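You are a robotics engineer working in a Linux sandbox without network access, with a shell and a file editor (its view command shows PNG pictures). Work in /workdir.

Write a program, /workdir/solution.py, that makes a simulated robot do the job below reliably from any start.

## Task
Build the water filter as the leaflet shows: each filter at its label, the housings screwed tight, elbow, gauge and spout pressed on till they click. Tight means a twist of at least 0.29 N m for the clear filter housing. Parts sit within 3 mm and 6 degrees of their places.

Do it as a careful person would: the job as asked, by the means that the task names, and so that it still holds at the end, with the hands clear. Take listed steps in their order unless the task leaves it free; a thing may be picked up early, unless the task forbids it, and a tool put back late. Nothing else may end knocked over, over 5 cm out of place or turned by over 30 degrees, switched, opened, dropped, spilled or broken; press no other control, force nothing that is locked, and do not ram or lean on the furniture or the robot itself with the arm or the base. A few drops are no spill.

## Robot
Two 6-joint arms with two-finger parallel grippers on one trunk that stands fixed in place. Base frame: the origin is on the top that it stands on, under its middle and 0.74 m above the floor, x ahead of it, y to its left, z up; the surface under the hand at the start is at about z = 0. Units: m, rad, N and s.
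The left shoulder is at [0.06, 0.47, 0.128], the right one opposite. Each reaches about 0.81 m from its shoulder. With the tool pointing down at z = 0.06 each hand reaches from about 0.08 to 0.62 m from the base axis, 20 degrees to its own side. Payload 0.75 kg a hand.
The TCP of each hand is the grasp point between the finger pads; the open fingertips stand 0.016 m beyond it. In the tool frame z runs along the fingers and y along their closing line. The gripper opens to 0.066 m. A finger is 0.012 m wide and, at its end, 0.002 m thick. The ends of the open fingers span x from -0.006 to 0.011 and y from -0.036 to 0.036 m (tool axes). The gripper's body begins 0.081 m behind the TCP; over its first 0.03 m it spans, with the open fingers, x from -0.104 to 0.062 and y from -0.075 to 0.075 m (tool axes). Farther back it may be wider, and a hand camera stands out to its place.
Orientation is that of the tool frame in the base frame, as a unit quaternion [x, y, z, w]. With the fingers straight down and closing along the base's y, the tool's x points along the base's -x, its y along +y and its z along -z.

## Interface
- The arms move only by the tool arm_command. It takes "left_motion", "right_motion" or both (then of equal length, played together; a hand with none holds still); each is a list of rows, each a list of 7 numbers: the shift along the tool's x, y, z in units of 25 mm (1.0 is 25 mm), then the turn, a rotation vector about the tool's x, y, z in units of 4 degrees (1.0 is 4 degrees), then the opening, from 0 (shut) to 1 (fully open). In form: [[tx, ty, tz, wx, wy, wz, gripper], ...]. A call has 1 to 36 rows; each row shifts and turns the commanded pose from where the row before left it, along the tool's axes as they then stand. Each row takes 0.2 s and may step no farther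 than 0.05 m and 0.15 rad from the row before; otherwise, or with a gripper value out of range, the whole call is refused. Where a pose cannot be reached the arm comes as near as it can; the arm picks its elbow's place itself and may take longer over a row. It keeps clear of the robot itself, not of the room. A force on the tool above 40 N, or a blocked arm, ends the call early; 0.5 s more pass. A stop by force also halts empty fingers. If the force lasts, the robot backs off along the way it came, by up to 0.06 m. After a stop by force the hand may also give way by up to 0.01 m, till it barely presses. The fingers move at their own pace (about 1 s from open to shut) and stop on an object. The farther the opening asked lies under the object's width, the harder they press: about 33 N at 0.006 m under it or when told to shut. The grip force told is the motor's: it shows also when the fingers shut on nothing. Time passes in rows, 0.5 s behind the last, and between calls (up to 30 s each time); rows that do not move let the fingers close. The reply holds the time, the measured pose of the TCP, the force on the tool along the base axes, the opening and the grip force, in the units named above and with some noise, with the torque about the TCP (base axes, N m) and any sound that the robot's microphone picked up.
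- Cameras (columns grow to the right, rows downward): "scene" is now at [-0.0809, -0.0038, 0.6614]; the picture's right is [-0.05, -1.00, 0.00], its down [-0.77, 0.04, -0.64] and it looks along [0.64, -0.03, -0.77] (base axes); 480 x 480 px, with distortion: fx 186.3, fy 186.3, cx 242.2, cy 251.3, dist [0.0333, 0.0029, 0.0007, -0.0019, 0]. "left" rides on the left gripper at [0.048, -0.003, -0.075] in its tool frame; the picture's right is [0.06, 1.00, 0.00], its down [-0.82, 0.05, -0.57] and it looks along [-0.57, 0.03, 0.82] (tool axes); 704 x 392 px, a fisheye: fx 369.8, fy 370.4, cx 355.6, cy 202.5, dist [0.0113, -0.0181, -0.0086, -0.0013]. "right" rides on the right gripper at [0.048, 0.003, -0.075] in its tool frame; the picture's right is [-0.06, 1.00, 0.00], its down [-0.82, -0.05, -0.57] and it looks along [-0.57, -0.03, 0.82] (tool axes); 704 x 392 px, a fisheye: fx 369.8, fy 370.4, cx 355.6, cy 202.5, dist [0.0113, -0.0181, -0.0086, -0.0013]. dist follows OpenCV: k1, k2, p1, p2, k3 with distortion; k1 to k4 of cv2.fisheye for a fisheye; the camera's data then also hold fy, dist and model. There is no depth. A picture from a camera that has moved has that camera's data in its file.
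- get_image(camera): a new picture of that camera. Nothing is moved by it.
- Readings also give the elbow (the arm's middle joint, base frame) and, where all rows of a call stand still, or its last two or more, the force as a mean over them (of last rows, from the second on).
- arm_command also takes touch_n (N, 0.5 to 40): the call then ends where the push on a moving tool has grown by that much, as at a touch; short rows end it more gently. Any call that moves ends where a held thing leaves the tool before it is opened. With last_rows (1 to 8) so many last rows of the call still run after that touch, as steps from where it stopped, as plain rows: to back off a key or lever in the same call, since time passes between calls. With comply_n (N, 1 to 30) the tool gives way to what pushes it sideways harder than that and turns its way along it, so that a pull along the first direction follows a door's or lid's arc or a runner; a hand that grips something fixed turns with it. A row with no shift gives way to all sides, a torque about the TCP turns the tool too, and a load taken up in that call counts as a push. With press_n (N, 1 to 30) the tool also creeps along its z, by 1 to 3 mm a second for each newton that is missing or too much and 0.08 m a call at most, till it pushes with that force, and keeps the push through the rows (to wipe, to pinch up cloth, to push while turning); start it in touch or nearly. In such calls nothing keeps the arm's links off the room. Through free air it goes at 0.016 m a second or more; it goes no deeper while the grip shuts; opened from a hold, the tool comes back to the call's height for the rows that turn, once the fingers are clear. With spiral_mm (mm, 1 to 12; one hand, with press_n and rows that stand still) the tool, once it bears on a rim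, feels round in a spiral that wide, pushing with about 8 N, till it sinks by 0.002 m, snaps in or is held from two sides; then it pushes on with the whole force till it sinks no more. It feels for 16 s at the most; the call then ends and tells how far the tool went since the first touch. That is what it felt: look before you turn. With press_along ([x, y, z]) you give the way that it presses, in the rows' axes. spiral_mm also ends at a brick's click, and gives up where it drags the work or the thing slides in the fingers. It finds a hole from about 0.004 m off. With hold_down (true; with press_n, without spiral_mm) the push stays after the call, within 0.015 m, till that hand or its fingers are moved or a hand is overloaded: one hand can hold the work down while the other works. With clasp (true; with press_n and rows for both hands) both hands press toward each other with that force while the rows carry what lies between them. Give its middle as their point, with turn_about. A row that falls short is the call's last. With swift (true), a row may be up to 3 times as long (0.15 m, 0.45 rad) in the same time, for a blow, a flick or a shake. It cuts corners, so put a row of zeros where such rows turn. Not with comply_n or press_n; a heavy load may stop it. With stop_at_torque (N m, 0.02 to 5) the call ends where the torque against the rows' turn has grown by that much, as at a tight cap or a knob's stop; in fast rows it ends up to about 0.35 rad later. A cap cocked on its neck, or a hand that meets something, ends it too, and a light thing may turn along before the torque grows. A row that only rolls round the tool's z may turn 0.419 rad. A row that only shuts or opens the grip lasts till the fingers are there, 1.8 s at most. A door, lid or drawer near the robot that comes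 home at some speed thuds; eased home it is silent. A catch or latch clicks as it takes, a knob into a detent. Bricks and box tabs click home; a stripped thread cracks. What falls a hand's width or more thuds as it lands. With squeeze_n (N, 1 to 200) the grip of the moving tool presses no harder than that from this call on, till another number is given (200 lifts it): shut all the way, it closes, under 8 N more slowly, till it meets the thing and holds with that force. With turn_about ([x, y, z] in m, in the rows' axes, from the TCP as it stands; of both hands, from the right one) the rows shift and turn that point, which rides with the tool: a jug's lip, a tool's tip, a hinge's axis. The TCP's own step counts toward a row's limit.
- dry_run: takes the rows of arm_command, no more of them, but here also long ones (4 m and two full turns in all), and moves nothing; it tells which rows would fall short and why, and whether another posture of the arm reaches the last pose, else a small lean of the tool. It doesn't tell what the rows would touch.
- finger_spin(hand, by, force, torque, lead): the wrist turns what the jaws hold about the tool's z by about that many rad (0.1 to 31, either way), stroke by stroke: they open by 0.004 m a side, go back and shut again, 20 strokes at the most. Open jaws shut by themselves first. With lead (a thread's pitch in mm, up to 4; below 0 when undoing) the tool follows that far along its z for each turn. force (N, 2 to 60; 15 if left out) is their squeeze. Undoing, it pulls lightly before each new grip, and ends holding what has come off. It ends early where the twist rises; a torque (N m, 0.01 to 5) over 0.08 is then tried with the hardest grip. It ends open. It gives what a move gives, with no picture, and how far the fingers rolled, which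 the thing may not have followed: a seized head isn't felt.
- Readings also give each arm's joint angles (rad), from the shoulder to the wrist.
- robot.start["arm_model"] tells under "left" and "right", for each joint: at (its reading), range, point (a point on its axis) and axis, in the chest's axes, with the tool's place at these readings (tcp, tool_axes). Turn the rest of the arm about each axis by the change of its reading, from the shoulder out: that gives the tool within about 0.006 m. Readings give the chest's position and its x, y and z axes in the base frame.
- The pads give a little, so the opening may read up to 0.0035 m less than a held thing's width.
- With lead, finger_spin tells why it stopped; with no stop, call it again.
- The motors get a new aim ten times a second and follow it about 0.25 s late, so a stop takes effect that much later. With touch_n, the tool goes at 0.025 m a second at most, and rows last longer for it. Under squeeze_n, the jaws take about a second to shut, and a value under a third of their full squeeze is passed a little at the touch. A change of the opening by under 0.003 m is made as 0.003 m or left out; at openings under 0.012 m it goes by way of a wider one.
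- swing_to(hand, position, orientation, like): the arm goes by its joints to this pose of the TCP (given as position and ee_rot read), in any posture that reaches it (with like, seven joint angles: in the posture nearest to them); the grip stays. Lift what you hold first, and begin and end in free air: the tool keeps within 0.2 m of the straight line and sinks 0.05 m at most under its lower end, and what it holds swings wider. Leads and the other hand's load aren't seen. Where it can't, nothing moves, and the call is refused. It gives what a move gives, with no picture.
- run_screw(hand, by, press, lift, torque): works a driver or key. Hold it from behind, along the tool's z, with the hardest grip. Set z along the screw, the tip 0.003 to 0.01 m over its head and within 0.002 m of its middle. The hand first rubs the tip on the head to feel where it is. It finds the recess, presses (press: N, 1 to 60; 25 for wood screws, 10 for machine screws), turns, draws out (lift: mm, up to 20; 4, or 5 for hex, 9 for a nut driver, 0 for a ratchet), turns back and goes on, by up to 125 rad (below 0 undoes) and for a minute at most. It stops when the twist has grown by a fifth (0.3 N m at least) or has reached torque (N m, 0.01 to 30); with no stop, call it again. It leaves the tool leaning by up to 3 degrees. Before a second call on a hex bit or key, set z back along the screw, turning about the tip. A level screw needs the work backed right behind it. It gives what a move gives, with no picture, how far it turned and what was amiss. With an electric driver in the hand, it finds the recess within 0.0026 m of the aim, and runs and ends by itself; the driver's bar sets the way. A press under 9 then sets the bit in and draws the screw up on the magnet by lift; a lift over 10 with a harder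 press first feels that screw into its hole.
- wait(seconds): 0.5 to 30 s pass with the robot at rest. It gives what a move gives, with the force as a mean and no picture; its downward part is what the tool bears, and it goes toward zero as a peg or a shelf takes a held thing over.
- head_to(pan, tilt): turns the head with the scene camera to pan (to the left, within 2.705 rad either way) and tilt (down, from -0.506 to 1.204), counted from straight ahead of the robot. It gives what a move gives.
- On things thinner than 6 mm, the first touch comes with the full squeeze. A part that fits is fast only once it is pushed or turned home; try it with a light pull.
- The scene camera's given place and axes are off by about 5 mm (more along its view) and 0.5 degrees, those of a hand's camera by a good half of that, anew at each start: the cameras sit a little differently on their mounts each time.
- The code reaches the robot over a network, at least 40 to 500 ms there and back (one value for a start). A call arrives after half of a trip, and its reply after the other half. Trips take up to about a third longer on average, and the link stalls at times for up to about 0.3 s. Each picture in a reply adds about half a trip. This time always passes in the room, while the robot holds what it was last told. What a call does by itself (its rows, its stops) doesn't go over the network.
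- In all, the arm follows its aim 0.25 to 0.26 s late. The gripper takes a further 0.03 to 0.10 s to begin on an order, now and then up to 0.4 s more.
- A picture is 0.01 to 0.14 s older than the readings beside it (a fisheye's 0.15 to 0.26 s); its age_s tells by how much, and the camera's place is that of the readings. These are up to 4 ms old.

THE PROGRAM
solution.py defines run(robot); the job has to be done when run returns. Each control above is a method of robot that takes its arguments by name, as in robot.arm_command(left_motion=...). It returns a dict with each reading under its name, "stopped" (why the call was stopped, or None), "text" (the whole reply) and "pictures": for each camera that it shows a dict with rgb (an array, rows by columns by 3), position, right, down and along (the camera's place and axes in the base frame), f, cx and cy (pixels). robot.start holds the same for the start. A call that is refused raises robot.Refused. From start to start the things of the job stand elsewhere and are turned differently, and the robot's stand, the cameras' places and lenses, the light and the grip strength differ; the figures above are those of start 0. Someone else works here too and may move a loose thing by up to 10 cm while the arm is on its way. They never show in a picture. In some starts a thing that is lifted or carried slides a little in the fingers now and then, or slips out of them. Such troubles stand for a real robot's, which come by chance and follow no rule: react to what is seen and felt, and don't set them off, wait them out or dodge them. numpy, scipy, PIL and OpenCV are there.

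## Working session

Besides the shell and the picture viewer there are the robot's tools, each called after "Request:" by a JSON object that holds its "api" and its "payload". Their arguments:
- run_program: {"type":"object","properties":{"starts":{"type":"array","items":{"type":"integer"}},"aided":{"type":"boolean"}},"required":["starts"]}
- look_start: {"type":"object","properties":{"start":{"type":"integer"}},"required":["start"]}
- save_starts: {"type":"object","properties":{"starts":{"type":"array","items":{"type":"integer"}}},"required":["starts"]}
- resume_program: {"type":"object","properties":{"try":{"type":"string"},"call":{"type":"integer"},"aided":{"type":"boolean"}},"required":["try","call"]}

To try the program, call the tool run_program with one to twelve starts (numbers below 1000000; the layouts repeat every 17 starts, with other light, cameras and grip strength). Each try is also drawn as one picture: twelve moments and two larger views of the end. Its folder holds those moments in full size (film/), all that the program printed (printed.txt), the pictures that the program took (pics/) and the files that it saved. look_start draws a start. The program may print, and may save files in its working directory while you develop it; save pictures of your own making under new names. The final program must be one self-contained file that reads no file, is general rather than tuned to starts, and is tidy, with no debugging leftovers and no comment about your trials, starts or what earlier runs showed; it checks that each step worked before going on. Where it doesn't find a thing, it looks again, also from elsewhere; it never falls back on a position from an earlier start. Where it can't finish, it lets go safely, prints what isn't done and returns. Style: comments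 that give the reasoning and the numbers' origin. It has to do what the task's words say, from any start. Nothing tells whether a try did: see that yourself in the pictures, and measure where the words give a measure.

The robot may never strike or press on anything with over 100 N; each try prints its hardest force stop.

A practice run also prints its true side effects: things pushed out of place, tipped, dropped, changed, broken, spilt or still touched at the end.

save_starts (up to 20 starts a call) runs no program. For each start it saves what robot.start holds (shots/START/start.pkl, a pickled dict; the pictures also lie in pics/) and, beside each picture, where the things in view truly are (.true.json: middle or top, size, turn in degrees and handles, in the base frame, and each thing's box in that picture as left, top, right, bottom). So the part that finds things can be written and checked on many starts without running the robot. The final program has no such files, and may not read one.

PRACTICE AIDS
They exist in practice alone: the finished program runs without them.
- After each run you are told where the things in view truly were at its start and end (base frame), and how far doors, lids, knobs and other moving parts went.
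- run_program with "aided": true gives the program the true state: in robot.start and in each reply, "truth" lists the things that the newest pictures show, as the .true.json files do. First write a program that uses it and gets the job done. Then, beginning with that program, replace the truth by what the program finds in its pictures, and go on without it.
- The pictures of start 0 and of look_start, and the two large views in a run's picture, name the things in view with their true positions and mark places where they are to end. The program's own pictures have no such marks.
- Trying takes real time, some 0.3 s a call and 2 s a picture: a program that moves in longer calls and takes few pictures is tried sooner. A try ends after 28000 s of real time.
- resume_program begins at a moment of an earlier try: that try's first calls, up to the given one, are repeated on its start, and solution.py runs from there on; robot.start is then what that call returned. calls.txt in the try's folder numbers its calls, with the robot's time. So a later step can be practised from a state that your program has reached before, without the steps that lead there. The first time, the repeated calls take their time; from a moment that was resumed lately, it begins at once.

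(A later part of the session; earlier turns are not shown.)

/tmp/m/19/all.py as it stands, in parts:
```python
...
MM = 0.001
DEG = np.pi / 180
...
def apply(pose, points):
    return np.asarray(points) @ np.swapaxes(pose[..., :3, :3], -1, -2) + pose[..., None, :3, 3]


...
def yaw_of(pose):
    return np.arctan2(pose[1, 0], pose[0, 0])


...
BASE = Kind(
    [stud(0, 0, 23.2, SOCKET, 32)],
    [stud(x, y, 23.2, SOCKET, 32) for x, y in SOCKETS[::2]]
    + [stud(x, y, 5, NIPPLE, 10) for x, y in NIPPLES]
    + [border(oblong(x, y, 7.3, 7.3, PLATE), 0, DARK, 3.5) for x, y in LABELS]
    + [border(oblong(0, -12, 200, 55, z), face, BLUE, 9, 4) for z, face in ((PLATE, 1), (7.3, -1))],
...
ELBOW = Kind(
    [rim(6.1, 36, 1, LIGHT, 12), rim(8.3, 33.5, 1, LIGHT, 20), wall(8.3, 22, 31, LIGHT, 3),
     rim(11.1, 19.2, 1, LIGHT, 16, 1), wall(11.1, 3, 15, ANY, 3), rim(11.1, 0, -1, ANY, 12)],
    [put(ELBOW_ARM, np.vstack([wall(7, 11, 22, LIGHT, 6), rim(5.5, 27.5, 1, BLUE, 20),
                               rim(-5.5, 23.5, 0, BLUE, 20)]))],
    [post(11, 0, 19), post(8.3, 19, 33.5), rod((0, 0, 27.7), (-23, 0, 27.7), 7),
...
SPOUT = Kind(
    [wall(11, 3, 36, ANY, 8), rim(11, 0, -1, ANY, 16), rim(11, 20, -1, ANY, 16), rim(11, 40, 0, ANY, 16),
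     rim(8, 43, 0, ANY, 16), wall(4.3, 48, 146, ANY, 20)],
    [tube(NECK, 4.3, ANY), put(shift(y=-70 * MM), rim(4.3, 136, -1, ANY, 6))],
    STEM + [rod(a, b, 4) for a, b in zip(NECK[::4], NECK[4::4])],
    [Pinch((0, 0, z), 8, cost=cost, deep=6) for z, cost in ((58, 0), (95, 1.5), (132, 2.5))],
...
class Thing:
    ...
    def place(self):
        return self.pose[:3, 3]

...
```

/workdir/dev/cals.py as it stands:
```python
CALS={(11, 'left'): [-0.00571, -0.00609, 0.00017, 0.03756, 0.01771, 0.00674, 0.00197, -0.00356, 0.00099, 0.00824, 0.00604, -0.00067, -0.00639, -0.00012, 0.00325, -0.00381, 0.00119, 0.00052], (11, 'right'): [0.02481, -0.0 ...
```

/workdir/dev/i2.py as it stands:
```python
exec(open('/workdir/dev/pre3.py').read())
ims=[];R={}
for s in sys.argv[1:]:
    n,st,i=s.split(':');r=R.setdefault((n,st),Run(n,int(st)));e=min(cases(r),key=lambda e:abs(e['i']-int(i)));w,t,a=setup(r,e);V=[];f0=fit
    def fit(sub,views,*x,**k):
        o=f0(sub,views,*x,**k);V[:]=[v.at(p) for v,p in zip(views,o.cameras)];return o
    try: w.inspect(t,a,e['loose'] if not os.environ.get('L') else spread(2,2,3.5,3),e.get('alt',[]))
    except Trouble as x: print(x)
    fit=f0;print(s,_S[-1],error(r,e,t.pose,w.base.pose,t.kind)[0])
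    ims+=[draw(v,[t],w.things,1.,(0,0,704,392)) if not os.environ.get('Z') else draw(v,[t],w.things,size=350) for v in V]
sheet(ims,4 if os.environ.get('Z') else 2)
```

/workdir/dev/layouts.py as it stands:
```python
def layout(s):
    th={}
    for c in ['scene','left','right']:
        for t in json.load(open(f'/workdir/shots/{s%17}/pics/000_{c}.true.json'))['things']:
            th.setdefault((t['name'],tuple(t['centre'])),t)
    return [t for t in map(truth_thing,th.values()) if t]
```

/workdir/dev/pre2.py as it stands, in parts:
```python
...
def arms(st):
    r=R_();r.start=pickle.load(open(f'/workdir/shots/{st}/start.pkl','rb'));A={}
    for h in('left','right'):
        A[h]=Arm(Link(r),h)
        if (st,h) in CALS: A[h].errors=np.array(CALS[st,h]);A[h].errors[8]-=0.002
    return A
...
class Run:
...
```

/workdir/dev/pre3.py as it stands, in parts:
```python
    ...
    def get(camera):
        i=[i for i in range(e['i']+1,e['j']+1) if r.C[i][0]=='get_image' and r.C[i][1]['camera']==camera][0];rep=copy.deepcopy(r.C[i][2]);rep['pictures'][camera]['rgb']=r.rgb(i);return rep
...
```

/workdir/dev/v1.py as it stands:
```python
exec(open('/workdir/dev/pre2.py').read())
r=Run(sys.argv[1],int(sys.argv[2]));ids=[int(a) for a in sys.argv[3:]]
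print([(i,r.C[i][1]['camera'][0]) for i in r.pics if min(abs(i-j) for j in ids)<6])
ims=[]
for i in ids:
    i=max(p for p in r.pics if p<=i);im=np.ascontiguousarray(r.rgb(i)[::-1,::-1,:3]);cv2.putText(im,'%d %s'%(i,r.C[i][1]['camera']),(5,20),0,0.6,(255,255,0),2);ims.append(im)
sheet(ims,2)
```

View /tmp/a.png

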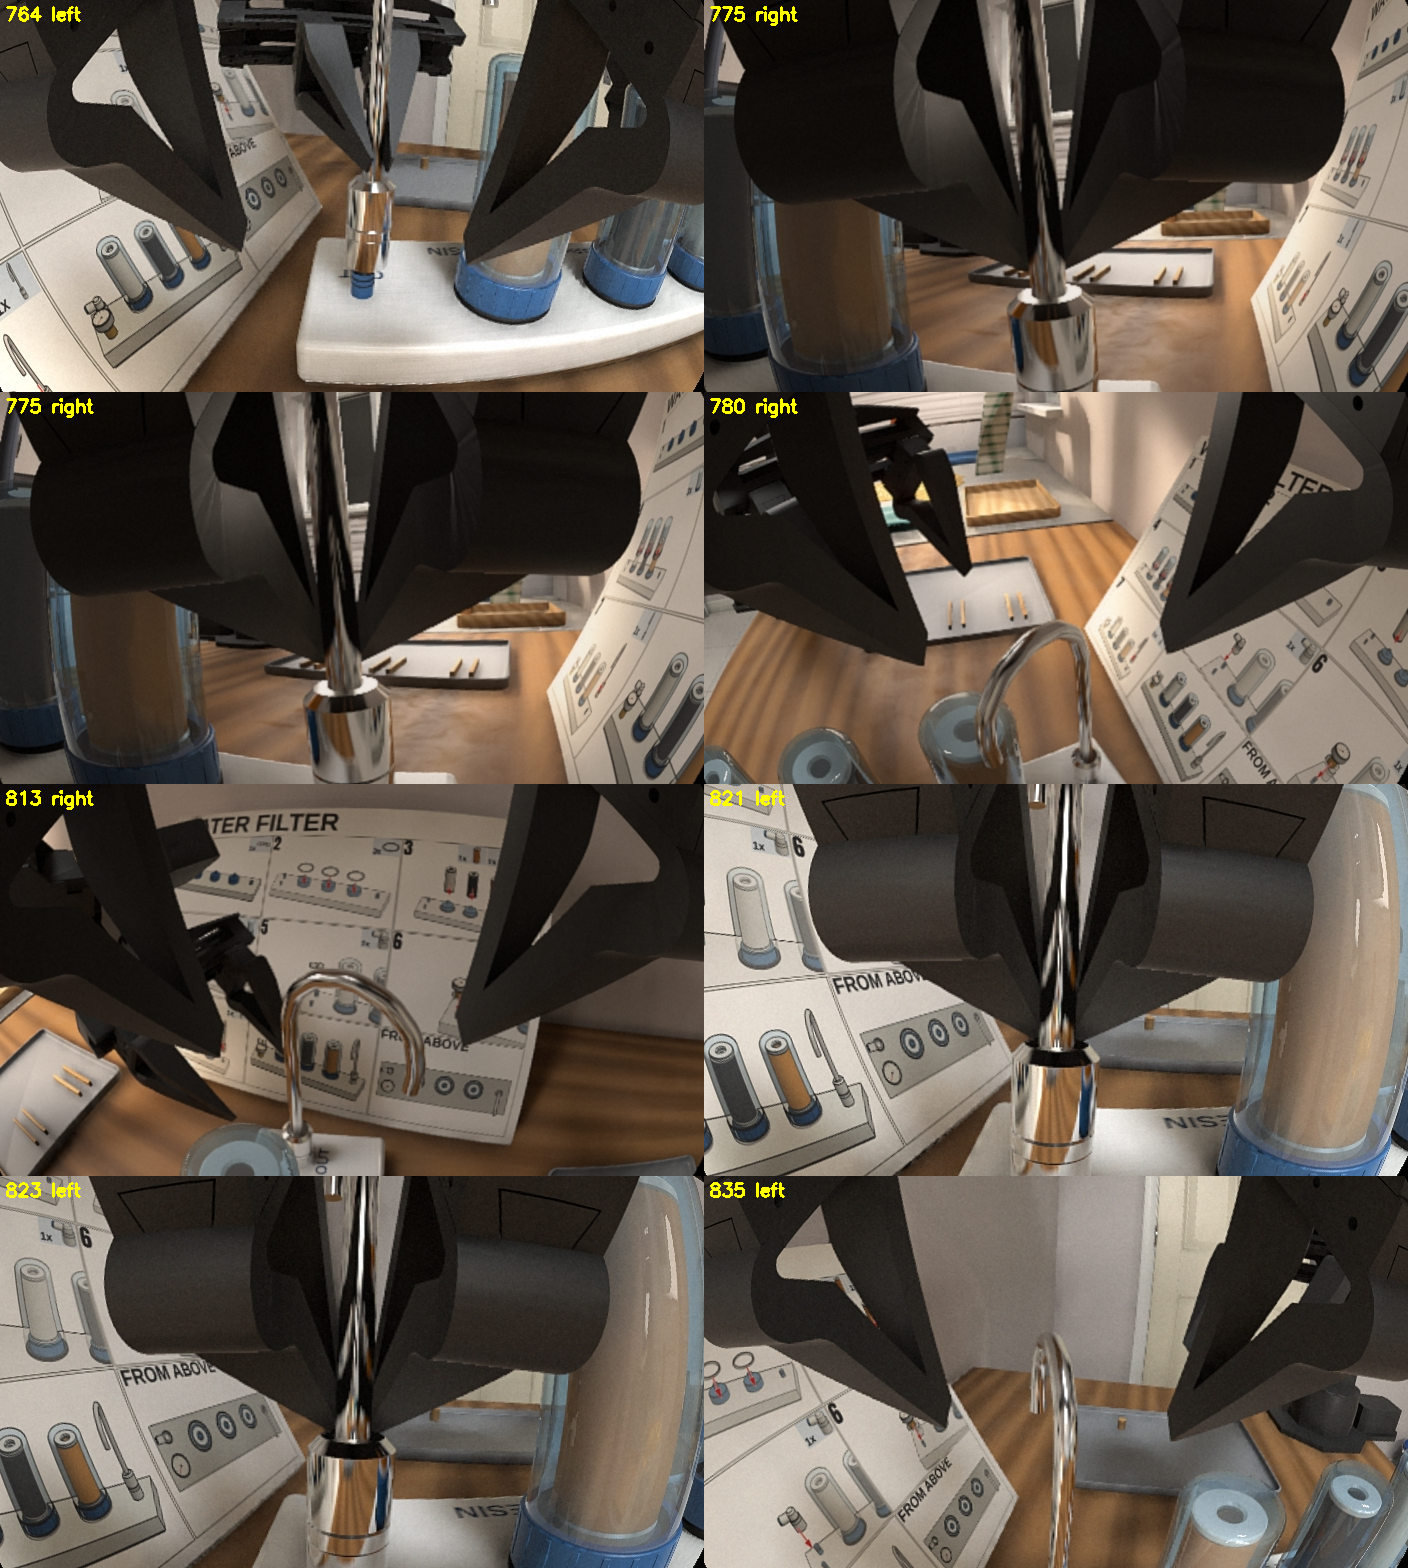

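```bash
cd /workdir; export OMP_NUM_THREADS=1 OPENBLAS_NUM_THREADS=1; cat dev/pre2.py | head -60; python3 - <<'E'
exec(open('/workdir/dev/pre2.py').read())
r=Run('020',33)
for i in range(730,746):
    c=r.C[i]
    t=[x for x in c[2].get('truth',[]) if 'spout' in x.get('name','')] if isinstance(c[2].get('truth'),list) else None
    print(i,c[0],str(t)[:330] if i in(732,743) else (str(t)[:0]), np.round(c[2].get('right_position',[0]),3), c[2].get('right_wrist_force'))
E
```

```text
import sys,pickle,time,json,os
for f in('10_geom','20_shapes','25_vision','30_arm','40_room','50_lookout'): exec(open(f'/workdir/src/{f}.py').read())
exec(open('/workdir/dev/cals.py').read());exec(open('/workdir/dev/devlib.py').read());exec(open('/workdir/dev/layouts.py').read());_OUT[0]=sys.stdout
from PIL import Image
np.set_printoptions(precision=2, suppress=True, linewidth=200)
class R_: pass
def arms(st):
    r=R_();r.start=pickle.load(open(f'/workdir/shots/{st}/start.pkl','rb'));A={}
    for h in('left','right'):
        A[h]=Arm(Link(r),h)
        if (st,h) in CALS: A[h].errors=np.array(CALS[st,h]);A[h].errors[8]-=0.002
    return A
def view(A,l):
    h=l[1];p=l[2]['pictures'][h]
    if h=='scene': return View(p,camera_pose(p))
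    a=A[h];q=a.unchain(camera_pose(p)@inverse(a.mount));T=a.tool_at(q);g=l[3].get(h+'_finger_gap',0.066) if len(l)>3 and isinstance(l[3],dict) else 0.066
    v=View(p,T@a.eye(),[apply(T,finger(s,g)) for s in(1,-1)]);v.tool=T;v.q=q;v.rgb=p['rgb'];return v
def draw(v,things,others=(),k=3,box=None,size=None):
    pts=[]
    for t in things:
        e=visible_edges(t,v,others)
        if len(e)==0: continue
        P,N,sc,off,ok=find_edges(e,t.pose,v,3);pts.append(np.c_[v.project(P),ok&(abs(off)<1.2)])
    pts=np.vstack(pts) if pts else np.array([[352,196,0]])
    if box is None:
        p0=pts if len(things)==1 else v.project(apply(things[0].pose,things[0].kind.edges[:,:3]))
        c=(p0[:,:2].min(0)+p0[:,:2].max(0))/2;r=max(np.ptp(p0[:,:2],axis=0).max()/2+12,30);box=(c[0]-r,c[1]-r,c[0]+r,c[1]+r);k=(size or 330)/(2*r)
    im=cv2.warpAffine(np.uint8(np.clip((v.colour-12)*(0.75+0.25*v.clear[...,None])+[0,0,30]*(1-v.clear[...,None]),0,255)),np.array([[k,0,-k*box[0]],[0,k,-k*box[1]]]),(int(round(k*(box[2]-box[0]))),int(round(k*(box[3]-box[1])))),flags=cv2.INTER_CUBIC)
    for u in pts: cv2.circle(im,(int((u[0]-box[0])*k*16),int((u[1]-box[1])*k*16)),20,(0,255,0) if u[2] else (255,0,0),-1,cv2.LINE_AA,4)
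    return np.ascontiguousarray(im[::-1,::-1] if v.fisheye else im)
def sheet(ims,cols,out='/tmp/a.png'):
    while len(ims)%cols: ims.append(ims[0]*0)
    Image.fromarray(np.vstack([np.hstack(ims[i:i+cols]) for i in range(0,len(ims),cols)])).save(out)
_L={}
def log(n):
    import glob
    if n not in _L: _L[n]=pickle.load(open(glob.glob(f'/workdir/runs/{n}*/log.pkl')[0],'rb'))
    return _L[n]
def truths(l): return [t for t in map(truth_thing,l[2]['truth']) if t]
import glob,re
class Run:
    def __init__(s,n,st):
        s.d=glob.glob(f'/workdir/runs/{n}_start{st}')[0];s.C=pickle.load(open(s.d+'/calls.pkl','rb'));s.st=st;s.text=open(s.d+'/out.txt').read()
        r=R_();r.start=s.C[0][2];r.Refused=KeyError;s.r=r;s.w=Lookout(r)
        E=re.findall(r'array\(\[(.*?)\]\)',s.text)
        for a,e in zip(s.w.arms,E[-2:]): a.errors=np.array(eval(e))/1000
        s.pics=[i for i,c in enumerate(s.C) if c[0]=='get_image']
        m=re.findall(r'calibrated base +at \[(.*?)\].*yaw (\S+)',s.text)[-1];b=shift(*np.array(m[0].split(),float)/1000)@turn('z',float(m[1])*DEG)
        s.G=b@inverse([t for t in layout(st) if t.kind is BASE][0].pose)
    def rgb(s,i):
        c=s.C[i][1]['camera'];f=sorted((f for f in glob.glob(s.d+'/pics/*.png') if not f.split('/')[-1].startswith('000')),key=lambda f:int(f.split('/')[-1].split('_')[0]))
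        return np.array(Image.open(f[s.pics.index(i)]))
    def view(s,i):
        for c in s.C[1:i]:
            if isinstance(c[2],dict): s.w.link.state.update(c[2])
        h=s.C[i][1]['camera'];rep=copy.deepcopy(s.C[i][2]);rep['pictures'][h]['rgb']=s.rgb(i);s.r.get_image=lambda camera:rep
        v=View(rep['pictures'][h],camera_pose(rep['pictures'][h])) if h=='scene' else s.w.look(s.w.arms[h=='right']);v.rgb=rep['pictures'][h]['rgb'];return v
    def truth(s,i=None):
        T=layout(s.st) if i is None else [t for t in map(truth_thing,s.C[i][2]['truth']) if t]
        for t in T: t.pose=s.G@t.pose
730 arm_command  [ 0.44 -0.06  0.1 ] [-8.4, -5.1, 0.0]
731 arm_command  [ 0.44 -0.06  0.1 ] [-8.0, -4.6, 0.7]
732 get_image [{'name': 'swan neck spout', 'centre': [0.421, -0.087, 0.128], 'size': [0.022, 0.087, 0.191], 'yaw': -28.0, 'tilt': 5, 'foot_top_z': [0.029, 0.227]}] [0] None
733 arm_command  [ 0.44 -0.06  0.1 ] [-0.9, 0.4, 8.3]
734 arm_command  [ 0.44 -0.06  0.1 ] [-4.8, -2.2, 12.7]
735 arm_command  [ 0.44 -0.06  0.1 ] [-1.4, -0.3, 16.4]
736 arm_command  [ 0.44 -0.06  0.1 ] [-2.3, -0.8, 19.1]
737 arm_command  [ 0.44 -0.06  0.1 ] [5.7, 5.1, 23.7]
738 arm_command  [ 0.44 -0.06  0.1 ] [0.9, 1.0, -1.0]
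739 arm_command  [ 0.44 -0.06  0.1 ] [7.1, 3.0, 0.2]
740 arm_command  [ 0.47 -0.09  0.12] [-9.3, -4.4, -0.9]
741 arm_command  [ 0.47 -0.09  0.12] [-4.4, -2.7, -0.8]
742 arm_command  [ 0.41 -0.14  0.27] [3.6, 2.8, 0.5]
743 get_image [{'name': 'swan neck spout', 'centre': [0.424, -0.089, 0.128], 'size': [0.022, 0.087, 0.191], 'yaw': -28.0, 'tilt': 5, 'foot_top_z': [0.03, 0.227]}] [0] None
744 arm_command  [ 0.41 -0.14  0.27] [2.9, 2.0, 0.8]
745 arm_command  [ 0.47 -0.09  0.13] [6.0, 2.1, 1.5]
```

```bash
cd /workdir; export OMP_NUM_THREADS=1 OPENBLAS_NUM_THREADS=1; python3 - <<'E'
exec(open('/workdir/dev/pre2.py').read())
for st in (18,19,22,24,25,26,27,30,31,33):
    r=Run('020',st);out=[]
    for i,c in enumerate(r.C):
        if not isinstance(c[2],dict): continue
        if c[0]=='get_image':
            t=[x for x in c[2].get('truth',[]) if 'spout' in x.get('name','')]
            if t and t[0]['centre'][2]>0.11: out.append('%d:z%.0f t%s y%.0f'%(i,t[0]['centre'][2]*1000,t[0].get('tilt',0),t[0]['yaw']))
        elif out and 'heard' in c[2].get('text',''): out.append('%d:'%i+[l for l in c[2]['text'].splitlines() if l.startswith('heard')][0][7:].upper())
    print(st,' | '.join(out[-9:]))
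r=Run('020',33);a=r.w.arms[1]
for i in (739,740,741,742):
    print(i,r.C[i][2]['right_finger_gap'],r.C[i][2]['right_position'],len(r.C[i][1]['right_motion']))
E
grep -h "heard: .*pop" runs/020_*/out.txt | wc -l;  grep -l "heard: .*pop" runs/*/out.txt; python3 dev/v1.py 020 33 743 747 ; cp /tmp/a.png /tmp/b.png;  python3 dev/i2.py 020:19:735 020:19:739 020:19:717 020:33:743; python3 -c "
from PIL import Image;print(Image.open('/tmp/a.png').size)"
```

```text
18 764:z174 t1 y-70 | 765:z174 t1 y-70 | 769:z150 t1 y-72 | 770:z150 t1 y-72 | 775:z134 t1 y-71 | 780:SNAP | 786:z129 t0 y-71
19 730:z128 t7 y-47 | 735:z129 t6 y-47 | 738:z129 t6 y-47 | 739:z129 t6 y-47 | 746:z129 t6 y-49 | 748:z129 t5 y-50 | 754:SNAP | 760:z129 t0 y-50 | 762:z129 t0 y-50
22 663:z165 t5 y-46 | 664:z165 t5 y-46 | 666:z145 t0 y-45 | 667:z145 t0 y-45 | 672:z131 t1 y-44 | 677:SNAP | 683:z129 t0 y-46
24 803:z130 t2 y-13 | 808:z128 t5 y-12 | 812:z128 t5 y-12 | 813:z128 t5 y-12 | 821:z130 t3 y25 | 823:z129 t3 y23 | 829:SNAP | 835:z129 t0 y22 | 837:z129 t0 y22
25 818:z128 t5 y-24 | 823:z128 t5 y-24 | 830:z130 t4 y39 | 835:z129 t4 y40 | 839:z129 t4 y40 | 847:z129 t4 y34 | 849:z129 t4 y31 | 855:SNAP | 861:z129 t0 y32
26 759:z164 t1 y72 | 768:z151 t1 y72 | 769:z151 t1 y72 | 777:z135 t1 y73 | 783:z128 t5 y72 | 787:z128 t5 y72 | 798:z129 t5 y72 | 805:SNAP | 811:z129 t0 y71
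27 793:z149 t1 y150 | 800:z131 t1 y149 | 801:z131 t1 y149 | 806:z128 t5 y158 | 807:z128 t5 y158 | 811:z128 t5 y158 | 821:z129 t4 y135 | 827:SNAP | 833:z129 t0 y134
30 1301:z169 t2 y-92 | 1302:z169 t2 y-92 | 1304:z145 t1 y-92 | 1305:z145 t1 y-92 | 1307:z145 t1 y-91 | 1308:z145 t1 y-91 | 1313:z130 t1 y-91 | 1317:SNAP | 1323:z129 t0 y-90
31 1076:z145 t1 y-90 | 1077:z145 t1 y-90 | 1083:z147 t1 y-90 | 1084:z147 t1 y-90 | 1089:z145 t1 y-91 | 1090:z145 t1 y-91 | 1098:z130 t2 y-92 | 1103:SNAP | 1109:z129 t0 y-92
33 756:z128 t6 y-30 | 762:SNAP | 767:POP | 768:z128 t5 y-30 | 772:z128 t5 y-35 | 779:z128 t6 y-34 | 781:z128 t6 y-36 | 786:SNAP | 792:z129 t0 y-36
739 0.028 [0.442, -0.0573, 0.0965] 1
740 0.028 [0.4668, -0.0852, 0.1213] 5
741 0.0659 [0.4668, -0.0851, 0.1217] 1
742 0.0659 [0.4109, -0.1402, 0.2659] 19
3
runs/019_start6/out.txt
runs/020_start30/out.txt
runs/020_start33/out.txt
[(743, 'r'), (747, 'r')]
020:19:735 ('   inspect 1', np.float64(0.5147058823529411)) [-2.8  2.3 -2.3 41. ]
020:19:739 ('   inspect 2', np.float64(0.6507936507936508)) [-2.   1.  -2.2 42.5]
020:19:717 ('   inspect 1', np.float64(0.7371794871794872)) [-1.2 -3.9 -3.5 -0.5]
020:33:743 ('   inspect 1', np.float64(0.7210884353741497)) [-1.5 -0.1 -2.7 -1.5]
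(1408, 1176)
```

View /tmp/a.png

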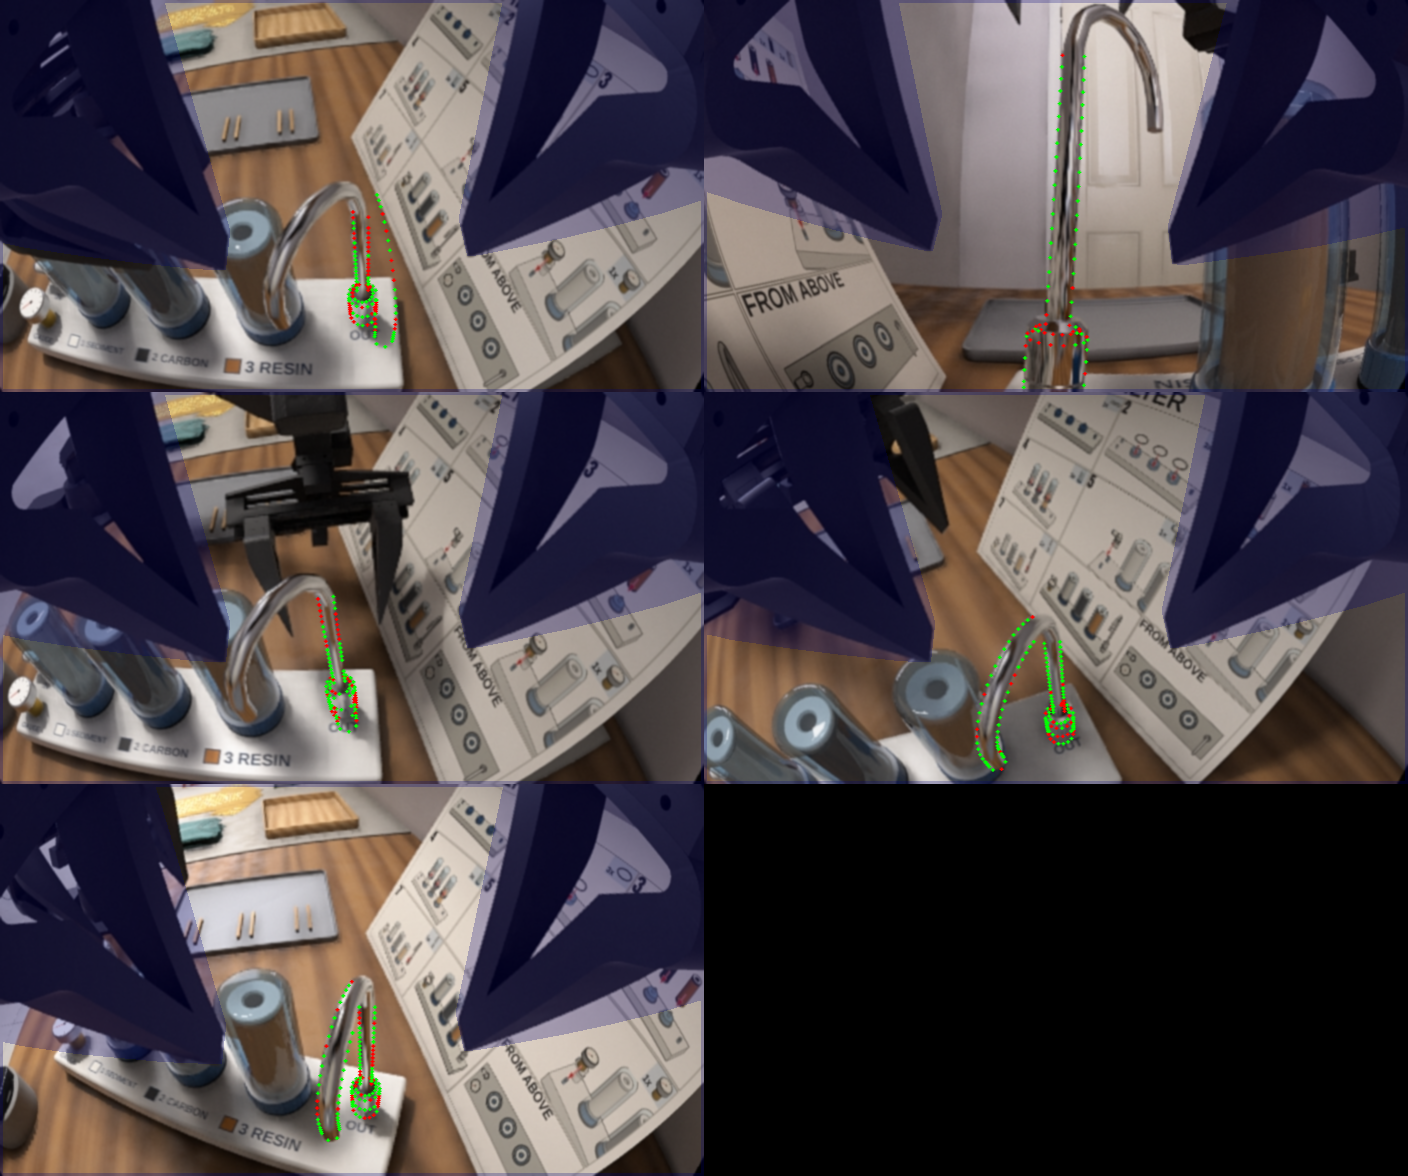

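```bash
cd /workdir; for f in runs/020_*/out.txt runs/019_*/out.txt; do awk -v f=${f:5:11} '/STEP/{s=$4} /gripped gap/{g=$5" "$6} /press [0-9]/{l=$0; p=1} !/press [0-9]/&&!/heard/{if(p){gsub(/  */," ",l); print f,s,g,substr(l,1,75),h; p=0;h=""}} /snap/{h="SNAP"}' $f; done | sort -k2,2 -s | sed 's/_start/ /; s/\[ /[/g'
```

```text
020 18 elbow 12.9 31.2 [689 1006s] press 12 [0.5 0.4 -2. ] [-2.1 3.4 17.8] SNAP
020 19 elbow 16.6 33.2 [636 872s] press 15 [-0.1 -0.3 -1.2] [0.4 -2.1 23.7] SNAP
020 21 elbow 12.5 32.8 [1513 2273s] press 6 [-0.5 2.9 -6.6] [3.3 -1.8 8.7] 
020 21 elbow 12.9 33.3 [1539 2312s] press 24 [3.8 0.6 -5. ] [-2.3 2.2 29.5] 
020 21 elbow 12.9 33.3 [1559 2343s] press 18 [-0.5 -1.4 -2.1] [-5. 3.7 23.4] SNAP
020 22 elbow 16.7 27.6 [581 1060s] press 15 [-0. -0.7 -1.6] [-1.2 4.2 21.3] SNAP
020 24 elbow 16.5 32.5 [680 1119s] press 24 [0. -0.2 -1. ] [-1.6 -6.8 23.5] SNAP
020 25 elbow 13.3 32.9 [647 859s] press 21 [-6.2 0.9 -8.5] [0.1 9.4 20.2] 
020 26 elbow 16.6 32.2 [708 980s] press 24 [0. -0.4 -0.8] [6.4 2.1 23.5] SNAP
020 27 elbow 16.6 33.6 [695 1109s] press 9 [0.6 -0.1 -6. ] [-2.5 -2.5 12.6] 
020 27 elbow 16.6 33.6 [712 1137s] press 15 [0.8 0.2 -0.9] [-2.4 -1.9 23.6] SNAP
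020 30 elbow 16.4 33.2 [1172 1838s] press 9 [0.1 0.2 -5.5] [-4.9 5.1 14.5] 
020 30 elbow 16.4 33.2 [1190 1869s] press 18 [-0.1 0.1 -2.2] [-2.2 3.8 22.6] SNAP
020 30 elbow 12.8 32.6 [1228 1924s] press 24 [-1.9 1.3 -10.6] [-5.2 2.6 30.3] SNAP
020 31 elbow 16.6 33.2 [992 1500s] press 24 [-0.3 0.2 -1.2] [-3.7 3.1 22.4] SNAP
020 33 elbow 12.9 33.4 [606 953s] press 12 [-1.6 -0.4 -2.2] [-1. -2. 17.4] SNAP
019 0/ elbow 13.0 33.2 [853 995s] press 27 [3.5 -0. -5.1] [5. -5.6 31.3] 
019 0/ elbow 13.0 33.2 [873 1017s] press 18 [0.6 -0.1 -1.6] [-3.7 3.3 20.1] SNAP
019 11 elbow 16.5 33.3 [660 852s] press 21 [-0.2 0.1 -1.6] [0.1 0.9 25.3] SNAP
019 3/ elbow 13.0 29.9 [722 1164s] press 15 [-0.9 0.2 -2.7] [-1.7 1.3 21.9] SNAP
019 6/ elbow 12.9 33.6 [775 1000s] press 12 [2. 1.7 -5.2] [2.2 -0.9 12.2] 
019 6/ elbow 12.9 33.6 [796 1027s] press 15 [-0.9 -0.7 -1.1] [-9.2 5. 21.1] SNAP
020 18 gauge 38.8 30.8 [746 1082s] press 15 [-0.4 0.3 -1.3] [-2.9 5.5 20.7] SNAP
020 19 gauge 38.5 33.1 [677 919s] press 18 [-0.1 0.2 -0.8] [0.6 0.4 29.4] SNAP
020 21 gauge 37.0 32.9 [1671 2592s] press 18 [0.6 -0.4 -1.9] [0.4 -1. 23. ] SNAP
020 22 gauge 38.8 27.8 [644 1163s] press 21 [-0.1 -1.1 -2. ] [-0.3 2.8 24.5] SNAP
020 24 gauge 38.5 32.4 [717 1173s] press 18 [0.5 0.3 -1. ] [-1.1 -2.6 23. ] SNAP
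020 25 gauge 36.7 32.7 [711 970s] press 15 [-0.3 -0.1 -2.4] [-1.9 -11.7 22.4] SNAP
020 26 gauge 38.4 32.8 [741 1024s] press 18 [0.3 0.1 -1.2] [0. -0.9 27.7] SNAP
020 27 gauge 38.4 32.4 [747 1193s] press 18 [0.5 0. -1.2] [1.8 1.2 29.3] SNAP
020 30 gauge 38.4 33.0 [1283 2008s] press 15 [0.5 0.1 -1.2] [-2.9 4.4 21.6] SNAP
020 31 gauge 36.9 33.2 [1055 1599s] press 12 [-0.7 0.8 -3.7] [-5.3 4.7 19.7] SNAP
020 33 gauge 38.4 33.0 [667 1038s] press 18 [-0.2 -0.2 -1.6] [-0.7 -3.8 25.5] SNAP
019 0/ gauge 38.5 32.9 [965 1122s] press 21 [0.3 -0.5 -2.2] [4. -4.2 24.8] SNAP
019 11 gauge 38.5 33.1 [739 958s] press 18 [-0.4 -0.8 -2. ] [-0.8 0.6 24.3] SNAP
019 3/ gauge 38.7 30.4 [805 1292s] press 15 [-0.7 -0.4 -1.2] [-2.1 4.1 20.5] SNAP
019 6/ gauge 38.4 32.9 [891 1149s] press 15 [0.8 -0.3 -2.3] [-1.1 2.2 18.5] SNAP
020 18 spout 8.0 31.0 [780 1136s] press 18 [0.9 1.3 -5.6] [-1.2 -0.2 21.6] SNAP
020 19 spout 7.8 33.0 [754 1037s] press 21 [0.4 0.3 -5.1] [-6.3 7.2 23.9] SNAP
020 22 spout 8.2 28.3 [677 1230s] press 18 [-2.3 2.1 -10. ] [2.7 1.4 20. ] SNAP
020 24 spout 5.5 33.3 [829 1347s] press 21 [0.1 0.3 -1.8] [-5.9 8.1 25.7] SNAP
020 25 spout 8.0 32.7 [855 1174s] press 21 [-3.6 1. -8. ] [-8.8 8.3 29.7] SNAP
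020 26 spout 7.8 32.7 [805 1109s] press 24 [-2.4 0.2 -7.4] [-5. 5.6 34.1] SNAP
020 27 spout 8.0 33.4 [827 1315s] press 21 [-1.6 -1.1 -4.5] [-3. 5.8 29.4] SNAP
020 30 spout 6.0 32.8 [1317 2065s] press 15 [0.1 0.1 -1.8] [-5.4 -5.8 23.5] SNAP
020 31 spout 7.9 33.2 [1103 1670s] press 18 [0.3 -0.9 -3.6] [-5.1 -3.3 22.4] SNAP
020 33 spout 7.8 32.9 [737 1137s] press 18 [1.8 2.1 -4.2] [5.7 5.1 23.7] SNAP
020 33 spout 7.8 32.6 [762 1175s] press 21 [1.8 2.4 -3.2] [4.8 6.3 25.4] SNAP
020 33 spout 5.7 33.1 [786 1213s] press 18 [2.1 1.6 -2.3] [-0.6 2. 20.9] SNAP
019 0/ spout 7.8 33.1 [1025 1197s] press 18 [3.6 -0.9 -3. ] [3.1 -2.1 21.9] SNAP
019 11 spout 7.9 32.8 [799 1030s] press 21 [2. 0.6 -4.5] [-2.7 -1.7 26.2] SNAP
019 3/ spout 8.0 30.6 [870 1377s] press 15 [1.4 0.7 -1.5] [-2. -0.9 23.2] SNAP
019 6/ spout 7.9 32.9 [963 1224s] press 15 [3.3 -0.2 -2. ] [-0.1 -2.5 20.8] SNAP
```

```bash
cd /workdir; grep -h "plan.* spout\|plan.* elbow" runs/020_*/out.txt /dev/null | sed 's/  */ /g' | cut -c1-110 | awk '{$1="";$2="";print}' | sort | uniq -c | sort -k3,4 | head -70; python3 - <<'E'
exec(open('/workdir/dev/pre2.py').read())
for st in range(17):
    L=layout(st);b=[t for t in L if t.kind is BASE][0];s=[t for t in L if t.kind is SPOUT][0];e=[t for t in L if t.kind is ELBOW][0]
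    print(st,(b.place[:2]/MM).round(),round(yaw_of(b.pose)/DEG),'OUT',(apply(b.pose,[[.17,0,0]])[0,:2]/MM).round(),'IN',(apply(b.pose,[[-.17,.018,0]])[0,:2]/MM).round(),'spout',(s.place[:2]/MM).round(),round(yaw_of(s.pose)/DEG),'elbow',(e.place[:2]/MM).round(),round(yaw_of(e.pose)/DEG))
E
```

```text
      1   plan elbow left grip 1 0 turn 0 [1.3 inf]
      1   plan elbow left grip 1 0 turn 0 [1.4 inf]
      1   plan elbow left grip 1 0 turn 0 [1.6 inf]
      1   plan elbow left grip 17 0 turn 4 [4.9 inf]
      1   plan elbow left grip 20 0 turn 0 [1.4 inf]
      1   plan elbow right grip 0 0 turn 0 [inf 1.8]
      1   plan elbow right grip 0 0 turn 0 [inf 1.9]
      1   plan elbow right grip 0 0 turn 0 [inf 2.7]
      1   plan elbow right grip 0 0 turn 18 RELAY [140. -80. 0.] [ inf inf inf inf 8.4 13.2 inf inf 8.2 11.9
      1   plan elbow right grip 1 0 turn 5 RELAY [240. 0. 0.] [inf inf inf inf 9.1 inf inf inf 9.1 inf inf
      1   plan elbow right grip 10 0 turn 3 [inf 2.2]
      1   plan elbow right grip 13 0 turn 1 RELAY [120. 100. 0.] [ inf inf inf inf inf inf inf inf 15.8 inf
      1   plan elbow right grip 15 0 turn 19 RELAY [140. -80. 0.] [ inf inf inf inf 8.8 13.5 inf inf 8.3 12.6
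      1   plan elbow right grip 15 0 turn 19 RELAY [240. 0. 0.] [inf inf inf inf 8.4 inf inf inf 8.2 inf inf
      1   plan elbow right grip 15 0 turn 3 [inf 3.2]
      1   plan elbow right grip 24 0 turn 7 [inf 10.]
      1   plan elbow right grip 26 0 turn 3 [inf 6.4]
      1   plan elbow right grip 5 0 turn 19 RELAY [160. 0. 0.] [inf inf inf inf 8. inf inf inf 8.1 inf inf i
      1   plan elbow right grip 5 0 turn 20 RELAY [140. -80. 0.] [ inf inf inf inf 8.3 12.9 inf inf 7.9 12.4
      1   plan elbow right grip 9 0 turn 4 [inf 7.2]
      2   plan elbow right grip 1 0 turn 0 [inf 1.8]
      1   plan spout left grip 6 1 turn 1 [4.1 inf]
      1   plan spout left grip 6 1 turn 20 [6.5 inf]
      1   plan spout left grip 6 1 turn 21 [4.7 inf]
      1   plan spout right grip 0 -10 turn 0 [inf 1.6]
      1   plan spout right grip 0 -10 turn 0 [inf 1.7]
      1   plan spout right grip 0 -10 turn 10 RELAY [350. 0. 200.] [inf inf inf 8.8 inf 8.6]
      1   plan spout right grip 0 -10 turn 19 RELAY [250. 0. 200.] [ inf inf inf 11.2 inf 11.4]
      1   plan spout right grip 0 -12 turn 0 [inf 1.6]
      1   plan spout right grip 0 -13 turn 0 [5. 2.4]
      1   plan spout right grip 0 -13 turn 0 [inf 1.6]
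      1   plan spout right grip 0 -13 turn 20 [inf 3.]
      1   plan spout right grip 0 -13 turn 21 [inf 3.]
      1   plan spout right grip 0 -13 turn 23 [inf 1.9]
      1   plan spout right grip 0 -7 turn 0 [inf 2.1]
      1   plan spout right grip 1 -12 turn 0 [5. 3.5]
      1   plan spout right grip 1 -5 turn 0 [5. 2.6]
      1   plan spout right grip 1 -6 turn 1 [inf 4.]
      1   plan spout right grip 1 -8 turn 0 [4.9 2.4]
      1   plan spout right grip 6 -2 turn 0 [inf 5.]
      1   plan turn elbow left grip 0 0 stroke -26 of -26 [5.4 inf]
      1   plan turn elbow left grip 0 0 stroke 5 of 5 [5.4 inf]
      1   plan turn elbow left grip 20 0 stroke -107 of -107 [5.7 inf]
      1   plan turn elbow left grip 20 0 stroke -49 of -49 [ 4.7 14.6]
      1   plan turn elbow left grip 20 0 stroke -60 of -60 [4.6 inf]
      1   plan turn elbow left grip 20 0 stroke -7 of -7 [4.8 inf]
      1   plan turn elbow left grip 26 0 stroke -26 of -26 [6.9 inf]
      1   plan turn elbow right grip 0 0 stroke -13 of -13 [6.6 6. ]
      1   plan turn elbow right grip 26 0 stroke -45 of -45 [8.8 8.6]
      1   plan turn spout left grip 0 -10 stroke -25 of -25 [4.1 8.2]
      1   plan turn spout left grip 0 -12 stroke -6 of -6 [3.5 inf]
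      1   plan turn spout left grip 0 -13 stroke 0 of 0 [3.7 8.1]
      1   plan turn spout left grip 0 -4 stroke 45 of 60 [6.7 inf]
      1   plan turn spout left grip 0 -6 stroke 23 of 23 [6.8 inf]
      1   plan turn spout left grip 0 -8 stroke 60 of 60 [ 4. inf]
      1   plan turn spout left grip 1 -6 stroke -7 of -7 [5.7 7.3]
      1   plan turn spout left grip 6 -2 stroke 30 of 60 [9.9 inf]
      1   plan turn spout right grip 0 -13 stroke -1 of -1 [6.4 3.6]
      1   plan turn spout right grip 0 -13 stroke 1 of 1 [6.7 3.8]
      1   plan turn spout right grip 0 -13 stroke 10 of 10 [8.6 4.9]
      1   plan turn spout right grip 3 -13 stroke 30 of 45 [15.1 8.2]
0 [289. -88.] -145 OUT [ 150. -185.] IN [438.  -5.] spout [ 457. -427.] 98 elbow [ 304. -452.] -82
1 [354.  21.] -69 OUT [ 415. -137.] IN [310. 186.] spout [ 446. -381.] 90 elbow [ 291. -381.] -90
2 [298. -42.] -13 OUT [463. -81.] IN [136.  13.] spout [ 446. -380.] 91 elbow [ 291. -383.] -89
3 [319. -36.] -91 OUT [ 316. -206.] IN [340. 133.] spout [ 393. -428.] 93 elbow [ 237. -438.] -87
4 [293.  13.] -141 OUT [160. -94.] IN [436. 106.] spout [ 438. -365.] 90 elbow [ 283. -367.] -90
5 [280.  20.] -44 OUT [403. -98.] IN [171. 151.] spout [ 388. -365.] 90 elbow [ 233. -367.] -90
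6 [320.   3.] -134 OUT [ 202. -120.] IN [451. 112.] spout [ 446. -365.] 92 elbow [ 290. -373.] -88
7 [293. -54.] 11 OUT [460. -22.] IN [122. -69.] spout [ 435. -386.] 93 elbow [ 279. -396.] -87
8 [274. 116.] 34 OUT [415. 211.] IN [123.  36.] spout [ 427. -338.] 88 elbow [ 272. -333.] -92
9 [253.  20.] 73 OUT [302. 182.] IN [ 186. -138.] spout [ 397. -375.] 94 elbow [ 243. -388.] -86
10 [315.   4.] 133 OUT [199. 128.] IN [ 418. -133.] spout [ 417. -370.] 88 elbow [ 264. -365.] -92
11 [282.  22.] -61 OUT [ 365. -127.] IN [216. 179.] spout [ 427. -364.] 90 elbow [ 272. -365.] -90
12 [283.  -3.] 157 OUT [127.  63.] IN [433. -86.] spout [ 440. -423.] 89 elbow [ 285. -422.] -91
13 [356.  23.] -90 OUT [ 356. -147.] IN [374. 193.] spout [ 369. -380.] 84 elbow [ 214. -366.] -96
14 [361.  25.] -92 OUT [ 355. -145.] IN [385. 194.] spout [ 424. -376.] 94 elbow [ 270. -390.] -86
15 [304. -16.] 2 OUT [473. -10.] IN [133.  -4.] spout [ 438. -365.] 90 elbow [ 283. -367.] -90
16 [293.  29.] -28 OUT [443. -51.] IN [151. 124.] spout [ 442. -377.] 95 elbow [ 287. -393.] -85
```

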